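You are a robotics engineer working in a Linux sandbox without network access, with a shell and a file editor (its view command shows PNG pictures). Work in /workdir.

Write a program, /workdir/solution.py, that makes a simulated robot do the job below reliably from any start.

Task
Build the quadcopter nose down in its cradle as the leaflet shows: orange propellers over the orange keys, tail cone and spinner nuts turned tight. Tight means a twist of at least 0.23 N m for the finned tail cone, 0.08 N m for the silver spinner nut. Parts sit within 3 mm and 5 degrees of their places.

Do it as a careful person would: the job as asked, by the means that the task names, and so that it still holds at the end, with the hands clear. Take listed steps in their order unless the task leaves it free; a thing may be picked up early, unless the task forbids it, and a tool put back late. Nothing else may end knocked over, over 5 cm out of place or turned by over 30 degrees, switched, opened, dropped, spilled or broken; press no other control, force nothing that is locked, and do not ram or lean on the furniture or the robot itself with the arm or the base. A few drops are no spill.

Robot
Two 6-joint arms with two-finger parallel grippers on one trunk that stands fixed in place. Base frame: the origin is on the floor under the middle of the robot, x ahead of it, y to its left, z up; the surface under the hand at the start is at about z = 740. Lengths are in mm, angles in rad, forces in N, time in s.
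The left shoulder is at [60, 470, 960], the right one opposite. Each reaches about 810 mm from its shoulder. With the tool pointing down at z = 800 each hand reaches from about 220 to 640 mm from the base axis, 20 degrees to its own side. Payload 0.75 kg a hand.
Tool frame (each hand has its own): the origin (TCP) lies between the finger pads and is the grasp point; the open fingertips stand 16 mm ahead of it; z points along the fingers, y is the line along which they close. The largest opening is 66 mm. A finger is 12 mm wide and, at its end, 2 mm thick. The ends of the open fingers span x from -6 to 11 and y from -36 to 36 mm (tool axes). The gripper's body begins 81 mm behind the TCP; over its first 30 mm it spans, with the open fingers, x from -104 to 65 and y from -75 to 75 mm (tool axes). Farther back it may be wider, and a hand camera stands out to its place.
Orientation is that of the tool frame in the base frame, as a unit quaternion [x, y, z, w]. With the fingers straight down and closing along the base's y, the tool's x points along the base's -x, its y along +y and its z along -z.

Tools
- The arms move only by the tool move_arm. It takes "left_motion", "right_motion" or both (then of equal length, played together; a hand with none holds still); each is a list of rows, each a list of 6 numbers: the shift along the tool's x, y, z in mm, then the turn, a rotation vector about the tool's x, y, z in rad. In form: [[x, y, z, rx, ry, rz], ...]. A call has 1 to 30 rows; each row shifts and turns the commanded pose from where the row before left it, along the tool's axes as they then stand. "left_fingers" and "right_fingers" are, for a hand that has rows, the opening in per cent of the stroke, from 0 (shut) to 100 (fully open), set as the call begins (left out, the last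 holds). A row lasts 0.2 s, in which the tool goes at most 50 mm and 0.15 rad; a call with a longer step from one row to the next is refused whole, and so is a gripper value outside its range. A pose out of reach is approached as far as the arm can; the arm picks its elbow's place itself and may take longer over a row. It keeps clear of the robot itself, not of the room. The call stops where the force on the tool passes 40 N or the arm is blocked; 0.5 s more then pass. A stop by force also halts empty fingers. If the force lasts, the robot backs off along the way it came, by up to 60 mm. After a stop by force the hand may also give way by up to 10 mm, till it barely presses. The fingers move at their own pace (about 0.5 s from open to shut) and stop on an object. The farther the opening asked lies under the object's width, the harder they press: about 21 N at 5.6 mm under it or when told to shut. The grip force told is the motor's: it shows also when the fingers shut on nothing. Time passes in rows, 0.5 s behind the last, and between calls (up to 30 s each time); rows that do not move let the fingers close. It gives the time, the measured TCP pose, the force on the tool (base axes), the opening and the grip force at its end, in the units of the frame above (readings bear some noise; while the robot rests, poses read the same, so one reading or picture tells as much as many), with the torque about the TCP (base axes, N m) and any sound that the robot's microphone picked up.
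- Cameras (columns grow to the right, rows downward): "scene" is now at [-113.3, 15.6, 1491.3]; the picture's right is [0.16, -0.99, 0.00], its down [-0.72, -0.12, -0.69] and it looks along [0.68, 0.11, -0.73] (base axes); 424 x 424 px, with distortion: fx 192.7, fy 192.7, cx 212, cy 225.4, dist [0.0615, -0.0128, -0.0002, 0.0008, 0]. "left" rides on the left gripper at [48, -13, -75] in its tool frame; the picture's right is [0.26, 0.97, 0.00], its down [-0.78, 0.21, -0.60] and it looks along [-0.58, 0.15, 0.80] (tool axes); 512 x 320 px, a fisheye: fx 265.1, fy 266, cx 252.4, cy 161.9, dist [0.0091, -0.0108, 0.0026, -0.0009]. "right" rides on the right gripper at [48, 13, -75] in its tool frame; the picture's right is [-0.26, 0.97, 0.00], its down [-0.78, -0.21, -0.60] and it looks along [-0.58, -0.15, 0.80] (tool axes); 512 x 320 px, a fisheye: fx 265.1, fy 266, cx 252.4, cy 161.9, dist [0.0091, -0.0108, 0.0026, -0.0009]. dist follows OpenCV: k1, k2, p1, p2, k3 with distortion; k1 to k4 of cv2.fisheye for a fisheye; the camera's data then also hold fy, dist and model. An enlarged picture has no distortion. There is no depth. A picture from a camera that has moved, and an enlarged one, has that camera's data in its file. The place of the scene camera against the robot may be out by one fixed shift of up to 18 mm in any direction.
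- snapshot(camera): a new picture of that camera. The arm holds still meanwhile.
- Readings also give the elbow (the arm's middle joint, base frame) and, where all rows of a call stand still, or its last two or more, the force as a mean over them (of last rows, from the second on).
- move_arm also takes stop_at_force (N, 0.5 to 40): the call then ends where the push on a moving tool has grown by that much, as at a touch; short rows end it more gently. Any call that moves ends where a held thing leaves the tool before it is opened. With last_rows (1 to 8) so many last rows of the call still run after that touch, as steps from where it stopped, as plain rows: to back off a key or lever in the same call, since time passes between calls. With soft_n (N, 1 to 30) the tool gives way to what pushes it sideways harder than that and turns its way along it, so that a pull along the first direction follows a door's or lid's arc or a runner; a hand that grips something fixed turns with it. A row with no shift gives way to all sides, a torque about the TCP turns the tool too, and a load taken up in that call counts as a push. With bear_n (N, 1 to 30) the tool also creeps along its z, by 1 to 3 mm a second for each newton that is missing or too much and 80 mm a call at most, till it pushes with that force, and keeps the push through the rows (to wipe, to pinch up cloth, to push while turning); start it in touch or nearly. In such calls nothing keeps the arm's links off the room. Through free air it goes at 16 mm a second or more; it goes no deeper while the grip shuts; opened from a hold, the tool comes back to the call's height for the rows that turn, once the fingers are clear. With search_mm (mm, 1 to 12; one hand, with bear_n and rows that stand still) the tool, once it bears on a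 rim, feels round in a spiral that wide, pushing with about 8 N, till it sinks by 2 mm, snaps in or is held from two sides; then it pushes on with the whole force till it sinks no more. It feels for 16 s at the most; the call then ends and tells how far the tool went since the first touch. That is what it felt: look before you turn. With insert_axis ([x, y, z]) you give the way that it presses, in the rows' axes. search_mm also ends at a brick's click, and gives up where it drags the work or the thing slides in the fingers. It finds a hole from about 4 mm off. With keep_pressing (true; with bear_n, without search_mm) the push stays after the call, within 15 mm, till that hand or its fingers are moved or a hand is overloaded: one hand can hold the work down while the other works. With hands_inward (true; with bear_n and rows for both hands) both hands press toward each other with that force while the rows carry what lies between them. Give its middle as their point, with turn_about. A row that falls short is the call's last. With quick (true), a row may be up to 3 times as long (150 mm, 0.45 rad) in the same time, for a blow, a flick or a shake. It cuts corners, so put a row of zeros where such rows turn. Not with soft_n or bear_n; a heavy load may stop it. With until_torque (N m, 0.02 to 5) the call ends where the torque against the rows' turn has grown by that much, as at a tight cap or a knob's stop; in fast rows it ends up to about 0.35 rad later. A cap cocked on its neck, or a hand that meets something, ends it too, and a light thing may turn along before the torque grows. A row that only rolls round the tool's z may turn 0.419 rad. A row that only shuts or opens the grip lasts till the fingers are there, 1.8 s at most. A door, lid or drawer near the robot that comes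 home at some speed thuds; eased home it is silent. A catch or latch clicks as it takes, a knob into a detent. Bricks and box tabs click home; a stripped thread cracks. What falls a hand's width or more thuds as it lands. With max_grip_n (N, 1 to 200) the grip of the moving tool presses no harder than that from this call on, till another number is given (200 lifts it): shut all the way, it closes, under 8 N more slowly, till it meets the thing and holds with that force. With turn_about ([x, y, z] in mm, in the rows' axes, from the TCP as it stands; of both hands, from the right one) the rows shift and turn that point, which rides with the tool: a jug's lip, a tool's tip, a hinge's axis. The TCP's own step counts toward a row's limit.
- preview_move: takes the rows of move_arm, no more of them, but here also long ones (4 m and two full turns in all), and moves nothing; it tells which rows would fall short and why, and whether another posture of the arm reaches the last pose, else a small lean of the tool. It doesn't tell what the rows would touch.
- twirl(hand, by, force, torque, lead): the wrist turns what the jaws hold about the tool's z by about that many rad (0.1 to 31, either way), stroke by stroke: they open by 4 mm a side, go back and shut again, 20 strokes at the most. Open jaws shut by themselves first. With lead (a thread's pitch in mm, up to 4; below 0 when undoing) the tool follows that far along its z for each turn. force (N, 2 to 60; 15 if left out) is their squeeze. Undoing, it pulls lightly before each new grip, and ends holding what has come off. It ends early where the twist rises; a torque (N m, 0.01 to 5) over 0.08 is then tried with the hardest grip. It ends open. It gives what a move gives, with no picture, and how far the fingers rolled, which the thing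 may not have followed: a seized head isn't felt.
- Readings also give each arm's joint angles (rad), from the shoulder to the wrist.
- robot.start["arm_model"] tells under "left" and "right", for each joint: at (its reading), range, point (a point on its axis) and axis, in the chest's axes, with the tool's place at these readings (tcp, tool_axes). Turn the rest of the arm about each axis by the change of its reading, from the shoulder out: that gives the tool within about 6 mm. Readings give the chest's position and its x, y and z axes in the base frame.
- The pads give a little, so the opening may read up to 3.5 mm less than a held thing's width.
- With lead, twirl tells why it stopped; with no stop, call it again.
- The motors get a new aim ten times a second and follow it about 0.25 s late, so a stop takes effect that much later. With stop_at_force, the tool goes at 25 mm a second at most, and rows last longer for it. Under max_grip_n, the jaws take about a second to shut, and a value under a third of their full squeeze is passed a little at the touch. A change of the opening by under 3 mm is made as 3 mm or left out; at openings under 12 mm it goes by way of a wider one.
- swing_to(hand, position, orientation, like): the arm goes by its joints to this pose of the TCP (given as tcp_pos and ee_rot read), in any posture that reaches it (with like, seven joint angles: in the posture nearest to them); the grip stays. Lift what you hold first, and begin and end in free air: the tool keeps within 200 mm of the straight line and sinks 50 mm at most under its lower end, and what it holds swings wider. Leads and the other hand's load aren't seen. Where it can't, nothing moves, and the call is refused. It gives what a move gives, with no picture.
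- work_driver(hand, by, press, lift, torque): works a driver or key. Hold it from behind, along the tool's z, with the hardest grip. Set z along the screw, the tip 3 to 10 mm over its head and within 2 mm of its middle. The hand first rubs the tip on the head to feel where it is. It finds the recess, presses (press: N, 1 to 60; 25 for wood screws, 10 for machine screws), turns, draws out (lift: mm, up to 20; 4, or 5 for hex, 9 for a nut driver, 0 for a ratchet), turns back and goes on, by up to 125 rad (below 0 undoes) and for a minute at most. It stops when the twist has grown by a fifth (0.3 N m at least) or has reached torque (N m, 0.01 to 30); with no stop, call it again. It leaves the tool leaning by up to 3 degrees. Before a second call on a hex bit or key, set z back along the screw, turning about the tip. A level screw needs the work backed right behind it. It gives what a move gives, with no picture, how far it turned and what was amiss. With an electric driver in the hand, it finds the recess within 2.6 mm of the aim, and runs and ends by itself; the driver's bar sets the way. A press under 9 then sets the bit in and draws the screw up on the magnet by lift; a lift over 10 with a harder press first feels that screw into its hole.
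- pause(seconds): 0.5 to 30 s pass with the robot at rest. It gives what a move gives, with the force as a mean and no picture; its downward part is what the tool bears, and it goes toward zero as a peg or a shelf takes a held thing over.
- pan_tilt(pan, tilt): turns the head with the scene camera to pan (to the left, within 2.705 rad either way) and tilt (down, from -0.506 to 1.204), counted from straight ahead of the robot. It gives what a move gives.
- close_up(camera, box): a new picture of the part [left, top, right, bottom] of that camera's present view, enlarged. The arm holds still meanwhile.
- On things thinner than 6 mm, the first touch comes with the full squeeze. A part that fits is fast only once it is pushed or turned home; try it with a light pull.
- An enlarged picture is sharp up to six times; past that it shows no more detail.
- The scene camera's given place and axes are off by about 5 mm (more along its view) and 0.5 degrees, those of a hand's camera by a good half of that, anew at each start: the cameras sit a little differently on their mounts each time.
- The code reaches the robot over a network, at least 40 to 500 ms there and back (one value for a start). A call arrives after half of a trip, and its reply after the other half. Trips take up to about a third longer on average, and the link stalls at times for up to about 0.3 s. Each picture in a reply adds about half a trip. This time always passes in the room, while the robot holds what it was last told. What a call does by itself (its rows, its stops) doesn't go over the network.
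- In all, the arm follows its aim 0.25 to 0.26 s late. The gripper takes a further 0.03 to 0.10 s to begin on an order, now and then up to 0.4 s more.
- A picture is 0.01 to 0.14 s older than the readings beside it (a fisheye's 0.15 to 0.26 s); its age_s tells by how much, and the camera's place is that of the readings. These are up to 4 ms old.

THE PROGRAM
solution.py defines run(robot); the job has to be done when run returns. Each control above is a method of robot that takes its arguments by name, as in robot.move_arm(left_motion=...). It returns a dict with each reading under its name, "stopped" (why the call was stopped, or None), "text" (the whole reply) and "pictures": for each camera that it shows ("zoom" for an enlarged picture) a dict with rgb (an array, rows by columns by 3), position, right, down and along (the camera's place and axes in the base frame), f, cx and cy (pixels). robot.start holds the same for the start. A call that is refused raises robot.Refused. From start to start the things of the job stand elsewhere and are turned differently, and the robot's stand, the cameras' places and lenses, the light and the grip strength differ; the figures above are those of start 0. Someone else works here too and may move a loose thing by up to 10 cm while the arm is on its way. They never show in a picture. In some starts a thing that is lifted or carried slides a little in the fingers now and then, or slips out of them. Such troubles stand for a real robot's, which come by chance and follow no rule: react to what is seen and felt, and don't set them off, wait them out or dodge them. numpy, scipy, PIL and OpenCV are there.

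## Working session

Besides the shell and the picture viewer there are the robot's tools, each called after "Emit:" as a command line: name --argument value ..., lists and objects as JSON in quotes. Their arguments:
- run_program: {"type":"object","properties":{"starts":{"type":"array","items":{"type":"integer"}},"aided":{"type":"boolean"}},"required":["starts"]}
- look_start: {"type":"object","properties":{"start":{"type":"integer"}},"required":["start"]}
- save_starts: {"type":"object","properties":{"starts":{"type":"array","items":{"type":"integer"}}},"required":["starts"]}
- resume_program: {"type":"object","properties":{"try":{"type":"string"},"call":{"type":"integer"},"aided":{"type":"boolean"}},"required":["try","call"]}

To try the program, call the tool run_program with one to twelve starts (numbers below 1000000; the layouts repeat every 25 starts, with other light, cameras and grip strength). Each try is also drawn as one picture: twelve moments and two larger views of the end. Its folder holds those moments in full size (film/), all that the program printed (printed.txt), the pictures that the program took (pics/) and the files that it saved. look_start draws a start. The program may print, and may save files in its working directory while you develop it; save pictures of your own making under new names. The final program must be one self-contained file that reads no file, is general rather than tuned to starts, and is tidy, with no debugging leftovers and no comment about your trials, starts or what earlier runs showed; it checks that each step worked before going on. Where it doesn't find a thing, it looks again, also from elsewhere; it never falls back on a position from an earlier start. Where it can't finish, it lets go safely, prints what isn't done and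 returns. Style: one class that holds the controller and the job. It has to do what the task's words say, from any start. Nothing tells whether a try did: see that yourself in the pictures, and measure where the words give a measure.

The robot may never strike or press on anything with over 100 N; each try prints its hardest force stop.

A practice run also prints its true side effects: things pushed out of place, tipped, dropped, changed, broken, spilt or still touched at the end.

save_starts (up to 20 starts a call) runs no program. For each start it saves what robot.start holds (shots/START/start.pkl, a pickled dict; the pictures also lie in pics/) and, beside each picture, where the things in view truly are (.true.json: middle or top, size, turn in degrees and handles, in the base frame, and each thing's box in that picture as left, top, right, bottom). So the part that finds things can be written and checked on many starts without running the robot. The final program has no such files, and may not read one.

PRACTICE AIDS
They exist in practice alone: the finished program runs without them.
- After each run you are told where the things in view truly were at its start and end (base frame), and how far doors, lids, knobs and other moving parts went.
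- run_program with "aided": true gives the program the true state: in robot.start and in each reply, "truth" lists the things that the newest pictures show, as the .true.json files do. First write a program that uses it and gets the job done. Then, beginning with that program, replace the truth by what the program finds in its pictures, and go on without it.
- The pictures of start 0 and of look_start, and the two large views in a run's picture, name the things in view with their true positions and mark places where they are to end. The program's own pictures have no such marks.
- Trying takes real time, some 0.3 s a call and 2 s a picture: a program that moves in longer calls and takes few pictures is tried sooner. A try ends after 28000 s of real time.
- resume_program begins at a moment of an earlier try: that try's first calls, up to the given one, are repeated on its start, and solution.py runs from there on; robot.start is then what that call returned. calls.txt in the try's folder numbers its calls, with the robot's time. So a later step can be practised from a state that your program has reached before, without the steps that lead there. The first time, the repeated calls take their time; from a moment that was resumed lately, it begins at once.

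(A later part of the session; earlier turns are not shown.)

```bash
cd /workdir; ls; ls src dev | head -100; wc src/*.py
```

```text
dev
pics
runs
shots
solution.py
src
start0
v
dev:
__pycache__
bot.py
built.py
cal1.py
cal12.pkl
cal2.py
cal3.py
core.py
fits
fits.py
harness.py
kin.py
models.py
mont.py
params.json
shapefit.py
show.py
sv.py
t1.py
t10.py
t11.py
t12.py
t13.py
t14.py
t15.py
t16.py
t17.py
t18.py
t19.py
t2.py
t20.py
t21.py
t22.py
t23.py
t24.py
t25.py
t26.py
t27.py
t3.py
t4.py
t5.py
t6.py
t7.py
t8.py
t9.py
two.sh
worlds

src:
_head.py
a_geometry.py
b_shapes.py
c_parts.py
c_zkinds.py
d_vision.py
e_estimate.py
f_see.py
f_zfind.py
g_move.py
h_plan.py
i_handle.py
j_build.py
k_screw.py
    12     43    369 src/_head.py
   170    942   5957 src/a_geometry.py
   190   1146   9826 src/b_shapes.py
   180   1372  11691 src/c_parts.py
   122   1084   8022 src/c_zkinds.py
   324   2360  17869 src/d_vision.py
   144    736   6708 src/e_estimate.py
   165   1120   9807 src/f_see.py
   244   1520  14057 src/f_zfind.py
   191   1343  10810 src/g_move.py
   116    932   8397 src/h_plan.py
   206   1213  11266 src/i_handle.py
    86    550   4808 src/j_build.py
    32    269   2466 src/k_screw.py
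  2182  14630 122053 total
```

```bash
cd /workdir; cat src/_head.py src/a_geometry.py src/c_zkinds.py src/e_estimate.py
```

```text
import functools
import itertools
from types import SimpleNamespace

import cv2
import numpy as np
from scipy.sparse.csgraph import dijkstra
from scipy.spatial import ConvexHull
from scipy.spatial.distance import cdist
from scipy.spatial.transform import Rotation

COLOURS = (None, "dark", "black", "cream", "steel", "orange", "white", "green", "blue", "gold", "tray")
# ---------------------------------------------------------------- poses

X, Y, Z = np.eye(3)


def about(axis, angle):
    """The rotation matrix, or matrices, about the axis numbered 0, 1 or 2."""
    R = np.zeros(np.shape(angle) + (3, 3))
    i, j = (axis + 1) % 3, (axis + 2) % 3
    R[..., axis, axis] = 1
    R[..., i, i] = R[..., j, j] = np.cos(angle)
    R[..., j, i] = np.sin(angle)
    R[..., i, j] = -R[..., j, i]
    return R


rx, ry, rz = (functools.partial(about, axis) for axis in range(3))


def pose(R=np.eye(3), p=(0, 0, 0)):
    T = np.zeros(np.broadcast_shapes(np.shape(R)[:-2], np.shape(p)[:-1]) + (4, 4))
    T[..., :3, :3], T[..., :3, 3], T[..., 3, 3] = R, p, 1
    return T


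def shift(x, y, z):
    return pose(p=(x, y, z))


def inv(T):
    R = T[..., :3, :3].swapaxes(-1, -2)
    return pose(R, -(R @ T[..., :3, 3:])[..., 0])


def apply(T, points):
    points = np.asarray(points, float)
    return points @ T[..., :3, :3].swapaxes(-1, -2) + (T[..., :3, 3] if points.ndim == 1 else T[..., None, :3, 3])


def unit(v):
    v = np.asarray(v, float)
    return v / np.maximum(np.linalg.norm(v, axis=-1, keepdims=True), 1e-12)


def wrap(a, period=2 * np.pi):
    return (a + period / 2) % period - period / 2


def skew(v):
    return np.array([[0, -v[2], v[1]], [v[2], 0, -v[0]], [-v[1], v[0], 0]])


def rexp(v):
    return cv2.Rodrigues(np.array(v, float))[0]


def rlog(R):
    v = np.array([R[2, 1] - R[1, 2], R[0, 2] - R[2, 0], R[1, 0] - R[0, 1]]) / 2
    s, c = np.sqrt(v @ v), (np.trace(R) - 1) / 2
    if c < -0.99:
        return Rotation.from_matrix(R).as_rotvec()
    return v * (np.arctan2(s, c) / s) if s > 1e-9 else v


def step(v):
    """The pose of a shift v[:3] and a rotation vector v[3:]."""
    return pose(rexp(v[3:]), v[:3])


def gap(A, B):
    """The step that leads from pose A to pose B, in A's axes."""
    D = inv(A) @ B
    return np.r_[D[:3, 3], rlog(D[:3, :3])]


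def stride(v):
    """The length of a step in mm, or what its turn counts for in a row."""
    return max(np.linalg.norm(v[:3]), 330 * np.linalg.norm(v[3:]))


def adjoint(T):
    """Takes a small step in T's axes to the same step in the axes that T is given in."""
    R = T[:3, :3]
    A = np.zeros((6, 6))
    A[:3, :3] = A[3:, 3:] = R
    A[:3, 3:] = skew(T[:3, 3]) @ R
    return A


def aim(p, z, x_hint):
    """The pose at p with its z along z and its x as near to x_hint as may be."""
    z = unit(z)
    x = unit(np.asarray(x_hint, float) - z * np.dot(x_hint, z))
    return pose(np.c_[x, skew(z) @ x, z], p)


def eased(rows):
    """The shares of a way of so many full rows that are done after each row, with a gentle start and end."""
    k = np.arange(int(rows + 2.5))
    speeds = np.minimum(np.minimum(k + 0.7, k[::-1] + 0.5), 2)
    return np.cumsum(speeds) / speeds.sum()


def spread(mm, degrees):
    """The covariance of a pose from its standard deviations (one or three of each)."""
    return np.diag(np.r_[np.broadcast_to(mm, 3), np.radians(np.broadcast_to(degrees, 3))] ** 2)


# ---------------------------------------------------------------- the arms

HANDS = ("left", "right")
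SIDE = {"left": -1, "right": 1}
OTHER = {"left": "right", "right": "left"}
UPPER_ARM, FOREARM, WRIST_TO_TCP = np.array([60.0, 0, 300]), 300.0, 199.75
LOWEST = np.array([-1.3, -1.2, 0.32, -2.9, 0.2, -2.93])     # joint limits, with the wrist always bent one way
HIGHEST = np.array([2.0, 1.19, 2.95, 2.9, 2.1, 2.93])
STROKE = 66.0


def shoulder(hand):
    return np.array([60.0, -470.0 * SIDE[hand], 960.0])


def chain(hand, q):
    """The tool's pose, and a point on each joint's axis with its direction, for joint angles (..., 6)."""
    q, s = np.moveaxis(np.asarray(q, float), -1, 0), SIDE[hand]
    R1 = rz(s * q[0])
    R3 = R1 @ ry(q[1] + q[2] - np.pi / 2)
    R4 = R3 @ rx(s * q[3])
    R6 = R4 @ ry(q[4]) @ rx(s * q[5])
    elbow = shoulder(hand) + R1 @ ry(q[1]) @ UPPER_ARM
    wrist = elbow + R3[..., 0] * FOREARM
    base = shoulder(hand) + 0 * elbow
    return (pose(R6 @ ry(np.pi / 2), wrist + R6[..., 0] * WRIST_TO_TCP),
            np.stack([base, base, elbow, wrist, wrist, wrist], -2),
            np.stack([s * R1[..., 2], R1[..., 1], R1[..., 1], s * R3[..., 0], R4[..., 1], s * R6[..., 0]], -2))


def forward(hand, q):
    return chain(hand, q)[0]


def jacobian(hand, q, point):
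    """How a point that rides with the tool shifts, and how the tool turns, with each joint (base axes)."""
    _, points, axes = chain(hand, q)
    return np.r_[np.cross(axes, point - points).T, axes.T]


def inverse(hand, T):
    """The joint angles for tool poses (..., 4, 4). Out of reach, the elbow's angle is below its limit."""
    s, upper = SIDE[hand], np.linalg.norm(UPPER_ARM)
    w = T[..., :3, 3] - T[..., :3, 2] * WRIST_TO_TCP - shoulder(hand)
    d = np.linalg.norm(w, axis=-1)
    pan, rise = np.arctan2(w[..., 1], w[..., 0]), np.arcsin(w[..., 2] / d)
    lean = np.arctan2(UPPER_ARM[2], UPPER_ARM[0]) - rise \
        - np.arccos(np.clip((upper ** 2 + d ** 2 - FOREARM ** 2) / (2 * upper * d), -1, 1))
    dip = np.arccos(np.clip((FOREARM ** 2 + d ** 2 - upper ** 2) / (2 * FOREARM * d), -1, 1)) - rise
    M = (rz(pan) @ ry(dip)).swapaxes(-1, -2) @ T[..., :3, :3] @ ry(-np.pi / 2)
    return np.stack([s * pan, lean, dip + np.pi / 2 - lean, s * np.arctan2(M[..., 1, 0], -M[..., 2, 0]),
                     np.arccos(np.clip(M[..., 0, 0], -1, 1)), s * np.arctan2(M[..., 0, 1], M[..., 0, 2])], -1)


def weight_torques(hand, q):
    """The torque of the arm's own weight on each joint, in N m."""
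    T, points, axes = chain(hand, q)
    base, elbow, wrist = points[..., 1, :], points[..., 2, :], points[..., 3, :]
    masses = ((0.8, 0.35 * base + 0.65 * elbow, 1), (0.75, 0.45 * elbow + 0.55 * wrist, 2),
              (0.85, apply(T, (-8, 0, -123)), 5))
    return sum((np.cross(p[..., None, :] - points, -Z) * axes).sum(-1) * kg * 9.81e-3 * (np.arange(6) <= last)
               for kg, p, last in masses)
# ---------------------------------------------------------------- how the parts are held and where they go

PAD_X, FINGERTIP = 3.1, 16.0      # the middle of the fingertips in the tool's axes
SPARE = 12.0      # by how much the fingers open wider than the part
LOOSE = 1.5      # the cost of a grasp that will do to carry a part, but not to fit it


def pinches(point, headings, width, depth, cost=0.0, tilts=48, frame=np.eye(3)):
    """Grasps that close level, along each heading, on a point `depth` behind the fingertips, from all round."""
    turns = frame @ rz(np.asarray(headings, float) - np.pi / 2)[:, None] @ ry(np.arange(tilts) * 2 * np.pi / tilts)
    return [(T, width, cost, depth) for T in (pose(turns, point) @ shift(-PAD_X, 0, depth - FINGERTIP)).reshape(-1, 4, 4)]


def pokes(point):
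    """Poses in which the lowest edge of the shut fingertips touches the point from above."""
    tilts = np.radians([-60, -45, -30, -15, 15, 30, 45, 60])
    edges = pose(p=np.outer(4.9 * np.sign(tilts), X) + (PAD_X, 0, FINGERTIP))
    return (pose(rz(EVERY_WAY)[:, None] @ ry(np.pi - tilts), point) @ inv(edges)).reshape(-1, 4, 4)


def twists(height, depth):
    """Grasps for turning a part about its axis, from above or aslant, with the share of their arcs that counts."""
    return [(pose(ry(np.pi + tilt) @ rz(roll), (0, 0, height)) @ shift(-PAD_X, 0, depth - FINGERTIP),
             (1 - 0.3 * abs(tilt)) * (0.7 if roll else 1))
            for tilt in np.radians([0, 10, 20, 30, 36, *range(42, 73, 3)]) for tilt in {tilt, -tilt}
            for roll in ((0, 0.09, -0.09) if abs(tilt) > 0.7 else (0,))]


def kind(model, turns=1, grasps=(), **more):
    """`turns` is the part's symmetry; the grasps are those of one sector."""
    return SimpleNamespace(**{"model": model, "turns": pose(rz(np.arange(turns) * 2 * np.pi / turns)), "grasps": grasps,
                              "swivel": np.pi, "pitch": 0, "play": 0, **more})


def play(point, mm, degrees):
    """The covariance of a pose that is loose about a point."""
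    A = adjoint(pose(p=point))
    return A @ spread(mm, degrees) @ A.T


ACROSS = (np.pi / 2, -np.pi / 2)

# weight: its centre; rests: which of its directions may point down on the table, and stable: how many of these do
# for putting it down; lead: the point that enters first; stroke: how far above its seat that is; drop: how far above
# it the part may be let go; hover: the height above the mouth from which it comes; spins: how many ways round it fits;
# top: where to push it home; pitch: of its thread
KINDS = {
    "cradle": kind((cradle_model,), 2, rests=[-Z]),
    "fuselage": kind((fuselage_model,), 2,
                     [g for z in (-16, -32, -70, -108) for g in pinches((0, 0, z), EVERY_WAY[:12], 56, 12, tilts=24)],
                     weight=(0, 0, -80), rests=[Z, Y, (0.7, 0.7, 0), (-0.7, 0.7, 0)], stable=1, lead=(0, 0, -101), stroke=28,
                     drop=2, hover=85, spins=2, top=(15, 15, 0), play=play((0, 0, -85), (0.2, 0.2, 0.4), 0.7)),
    "wing": kind((wing_model,), 1,
                 [g for x in (-66, -58, -48, -38, -28) for g in pinches((x, 0, -18), ACROSS, 9, 3)]
                 + pinches((0, 0, 7), EVERY_WAY, 28.8, 6, 1.4, 24) + pinches((0, 0, -8), EVERY_WAY, 27.6, 6, LOOSE, 24)
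                 + [g for x, z, width in ((-34, -17.3, 32), (-55, -21, 39.5))
                    for g in pinches((x, 0, z), ACROSS, width, 3, LOOSE, frame=ry(-0.167) @ rx(np.pi / 2))],
                 weight=(-20, 0, -5), rests=[(-0.092, 0.996, 0), (-0.092, -0.996, 0), (0.15, 0, -0.989)], stable=2,
                 lead=(-84.5, 0, -50.2), stroke=50.2, drop=32, hover=15, spins=1, top=(-81, 0, 0),
                 play=play((-84, 0, -25), 0.4, (0.6, 0.6, 2))),
    "pack": kind((pack_model,), 4,
                 [g for z in (12, 31, 49, 56) for g in pinches((0, 0, z), [0], 30.4, 5) + pinches((0, 0, z), [np.pi / 4], 39.7, 4, LOOSE)],
                 weight=(0, 0, 30), rests=[-Z, X, Z], stable=3, lead=(0, 0, 0), stroke=70, drop=35, hover=20, spins=4, top=(0, 0, 61.3)),
    "controller": kind((controller_model,), 4,
                       pinches((0, 0, 20), [0], 27.6, 4) + pinches((0, 0, 9.5), EVERY_WAY[:6], 46, 3, LOOSE),
                       weight=(0, 0, 10), rests=[-Z, Z], stable=1, lead=(0, 0, 0), stroke=8.3, drop=0, hover=20, spins=4, top=(0, 0, 25.6)),
    "cone": kind((cone_model,), 4,
                 pinches((0, 0, 14), EVERY_WAY[:6], 55.5, 7) + pinches((0, 0, 22), EVERY_WAY[:6], 53, 6, 0.8)
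                 + pinches((35, 0, 59), ACROSS, 3, 3, LOOSE),
                 weight=(0, 0, 25), rests=[-Z, (1, 1, -0.12)], stable=1, lead=(0, 0, 0), stroke=17.5, drop=3, hover=20, spins=24,
                 top=(0, 0, 15), pitch=2.0),
    **{colour + " propeller": kind((propeller_model, colour, hand), 2,
                                   pinches((0, 0, 3.4), [np.pi / 2], 13.7, 3) + pinches((0, 0, 6), [np.pi / 2], 13.7, 3, 1.2),
                                   weight=(0, 0, 3), rests=[-Z, Z], stable=1, lead=(0, 0, 0), stroke=14.3, drop=5, hover=20,
                                   spins=24, top=(0, 0, 6))
       for colour, hand in (("orange", 1), ("white", -1))},
    "nut": kind((nut_model,), 24, pinches((0, 0, 6), [0], 16, 3) + pinches((0, 0, 8), [0], 16, 3, 0.5),
                weight=(0, 0, 7), rests=[-Z, X], stable=1, lead=(0, 0, 0), stroke=7.1, drop=4.8, hover=20, spins=24, top=(0, 0, 5),
                twists=twists(7.5, 3), pitch=0.8),
    "tray": kind((tray_model,), 2, rests=[-Z]),
    "rack": kind((rack_model,), rests=[-Z]),
    "leaflet": kind((leaflet_model,), rests=[-Z], swivel=0.4),
    "bin": kind((bin_model,), rests=[-Z], swivel=0.4),
    "spool": kind((spool_model,), 24, rests=[-Z]),
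    "post": kind((post_model,))}

# What there is to find, in the order of the search: how many, and which tint they have over what share of them.
STOCK = {"leaflet": (1, "pale", 0.5), "cradle": (1, "grey", 0.3), "rack": (1, "grey", 0.7), "tray": (1, "grey", 0.6),
         "bin": (1, "blue", 0.5), "spool": (1, "dark", 0.4),
         "fuselage": (1, "dark", 0.6), "pack": (1, "green", 0.15), "controller": (1, "blue", 0.4), "cone": (1, "dark", 0.7),
         "wing": (4, "dark", 0.45), "orange propeller": (2, "orange", 0.45), "white propeller": (2, "white", 0.35),
         "nut": (4, "shiny", 0.08)}
PARTS = [name for name in STOCK if KINDS[name].grasps]
STEPS = {"fuselage": 2, "wing": 3, "pack": 4, "controller": 5, "cone": 6, "orange propeller": 7, "white propeller": 7,
         "nut": 8}      # as on the leaflet


def table_spots(pitch, reach):
    """A grid of the places (x, y) that lie within that reach of a shoulder."""
    spots = np.mgrid[205:60 + reach:pitch, 20 - reach:reach - 20:pitch].reshape(2, -1).T
    return spots[cdist(spots, [shoulder(hand)[:2] for hand in HANDS]).min(1) < reach]


def resting(name, down):
    """The pose of a part that rests on z = 0 with that direction down, and its middle over the origin."""
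    shape, R = shape_of(*KINDS[name].model), aim(0, -np.asarray(down), (1, 0.001, 0.001))[:3, :3].T
    return pose(R, np.r_[-R[:2] @ shape.middle, -(shape.corners @ R[2]).min()])


@functools.cache
def grasps_of(name):
    """All grasps of a part that leave it room between the fingers, as arrays (turns, grasps of a sector)."""
    part = KINDS[name]
    poses, widths, costs, depths = map(np.array, zip(*part.grasps))
    body, fits = gather([(shape_of(*part.model), np.eye(4))]), np.ones(len(poses), bool)
    for width in np.unique(widths):
        i = widths == width
        fits[i] = ((room(fingers_shape(round(width + 3)), poses[i], body, 1) > 0.4)
                   & (np.minimum(*(room(shape_of(palm_model, side), poses[i], body, 5) for side in (1, -1))) > 4))
        for back in (0, 12, 24, 40):
            fits[i] &= room(fingers_shape(round(min(width + SPARE, STROKE))), poses[i] @ shift(0, 0, -back), body, 3) > 2
    return SimpleNamespace(poses=part.turns[:, None] @ poses[fits], widths=widths[fits], costs=costs[fits], depths=depths[fits])
# ---------------------------------------------------------------- the controller and the job

SAG = np.array([0, 2.6, 3.6, 9.0, 9.0, 9.0]) * 1e-3         # how far a joint stays off its aim, per N m of weight
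FRICTION = np.array([4.8, 10.5, 7.5, 3.6, 2.6, 5.0]) * 1e-3     # and by its friction
PLAY = spread(0.25, 0.05)
LIFT = 50.0
GIVE = 0.08      # by how much a joint may pass the limits that plans keep to
Setback = RuntimeError      # raised where a step did not work out


class Builder:
    """Builds the quadcopter.

    One Kalman filter holds the errors of the joints' readings and of the cameras' mounts, and the poses of all things.
    Each of these is a node with a pose in its parent's axes, and each picture ties two nodes together."""

    def __init__(self, robot):
        self.robot, self.rng = robot, np.random.default_rng(0)
        self.P, self.nodes, self.things, self.arms = np.zeros((0, 0)), [], [], []
        self.seats, self.setbacks, self.duds, self.hint = [], 0, [], None
        self.table = self.add_node(np.eye(4), spread(0, 0))
        pictures = robot.start["pictures"]
        self.scene = self.add_node(told_pose(pictures["scene"]), spread(11, 0.5), name="scene", lens=pictures["scene"])
        for hand in HANDS:
            arm = self.add_node(np.eye(4), PLAY, hand=hand, held=None, command=None, read=None, errors=np.zeros(10),
                                leads=np.array([-FRICTION, FRICTION]),
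                                error_block=self.add_block(np.diag(np.radians([1.2, 0.7, 0.7, 3.5, 3.5, 3.5,
                                                                               0.03, 0.05, 0.15, 0.15]) ** 2)))
            self.arms.append(arm)
        self.take_readings(robot.start)
        for arm in self.arms:
            arm.mount = inv(arm.read) @ told_pose(pictures[arm.hand])
            arm.camera = self.add_node(arm.mount, spread(2.5, 0.25), arm, name=arm.hand, lens=pictures[arm.hand])

    # ---- the estimate

    def add_block(self, cov):
        block = slice(len(self.P), len(self.P) + len(cov))
        self.P = np.pad(self.P, (0, len(cov)))
        self.P[block, block] = cov
        return block

    def add_node(self, T, cov, parent=None, **more):
        self.nodes.append(SimpleNamespace(number=len(self.nodes), pose=T, parent=parent, block=self.add_block(cov), **more))
        return self.nodes[-1]

    def add_thing(self, kind, T, cov):
        self.things.append(self.add_node(T, cov, kind=kind, shape=shape_of(*KINDS[kind].model), fitted=False,
                                         sure=False, upright=kind != "pack"))
        return self.things[-1]

    def say(self, *words):   # DEV
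        pass   # DEV

    def named(self, kind):
        return [thing for thing in self.things if thing.kind == kind]

    def other(self, arm):
        return self.arms[arm is self.arms[0]]

    @staticmethod
    def error_slopes(arm, q):
        """Each joint's reading is off by a constant, and the four in the middle also by the load on them."""
        slopes = np.zeros(np.shape(q) + (10,))
        slopes[..., :6] = np.eye(6)
        slopes[..., range(1, 5), range(6, 10)] = weight_torques(arm.hand, q)[..., 1:5]
        return slopes

    def joints(self, arm):
        """The true joint angles."""
        q = inverse(arm.hand, arm.read)
        return q + self.error_slopes(arm, q) @ arm.errors

    def where(self, node):
        if hasattr(node, "hand"):
            return forward(node.hand, self.joints(node)) @ node.pose
        return node.pose if node.parent is None else self.where(node.parent) @ node.pose

    def slopes(self, node):
        """How the node's pose, in its own axes, follows the filter's state."""
        J = np.zeros((6, len(self.P)))
        if hasattr(node, "hand"):
            q, T = self.joints(node), self.where(node)
            J[:, node.error_block] = (adjoint(pose(T[:3, :3].T)) @ jacobian(node.hand, q, T[:3, 3])
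                                      @ self.error_slopes(node, q))
        elif node.parent is not None:
            J = adjoint(inv(node.pose)) @ self.slopes(node.parent)
        J[:, node.block] += np.eye(6)
        return J

    def relation(self, base, node):
        """The node's pose in the axes of another, and its slopes."""
        T = inv(self.where(base)) @ self.where(node)
        return T, self.slopes(node) - adjoint(inv(T)) @ self.slopes(base)

    def doubt(self, base, node, point=(0, 0, 0)):
        """The covariance, in the base frame's axes, of where a point of the node lies against the other node."""
        J = self.where(node)[:3, :3] @ np.c_[np.eye(3), -skew(point)] @ self.relation(base, node)[1]
        return J @ self.P @ J.T

    def absorb(self, base, node, T, information, pull=np.zeros(6)):
        """Takes in a measurement: the node stands near T in the axes of `base`."""
        total = np.zeros(len(self.P))
        for _ in range(3):
            expected, J = self.relation(base, node)
            A = self.P @ J.T
            gain = A @ np.linalg.inv(np.eye(6) + information @ J @ A)
            change = gain @ (pull + information @ (gap(expected, T) + J @ total)) - total
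            total += change
            for each in self.nodes:
                each.pose = each.pose @ step(change[each.block])
            for arm in self.arms:
                arm.errors = arm.errors + change[arm.error_block]
        self.P -= gain @ information @ A.T
        self.P = (self.P + self.P.T) / 2

    def loosen(self, node, cov):
        self.P[node.block, node.block] += cov

    def reset(self, node, parent, T, cov):
        """Forgets where the node was."""
        node.parent, node.pose = parent, T
        self.P[node.block] = self.P[:, node.block] = 0
        self.loosen(node, cov)

    def attach(self, node, parent):
        """From now on the node rides with `parent`, or with nothing."""
        node.pose, J = (self.where(node), self.slopes(node)) if parent is None else self.relation(parent, node)
        node.parent = parent
        self.P[node.block] = J @ self.P
        self.P[:, node.block] = self.P @ J.T

    def take_readings(self, reply):
        for arm in self.arms:
            before = arm.read
            arm.read = pose(Rotation.from_quat(reply[arm.hand + "_ee_rot"]).as_matrix(), reply[arm.hand + "_tcp_pos"])
            arm.opening = float(reply[arm.hand + "_grip_width"])
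            if before is not None:
                kept = np.exp(-max(stride(gap(before, arm.read)) - 0.5, 0) / 120)
                arm.pose = step(kept * gap(np.eye(4), arm.pose))
                self.P[arm.block] *= kept
                self.P[:, arm.block] *= kept
                self.loosen(arm, (1 - kept ** 2) * PLAY)
```

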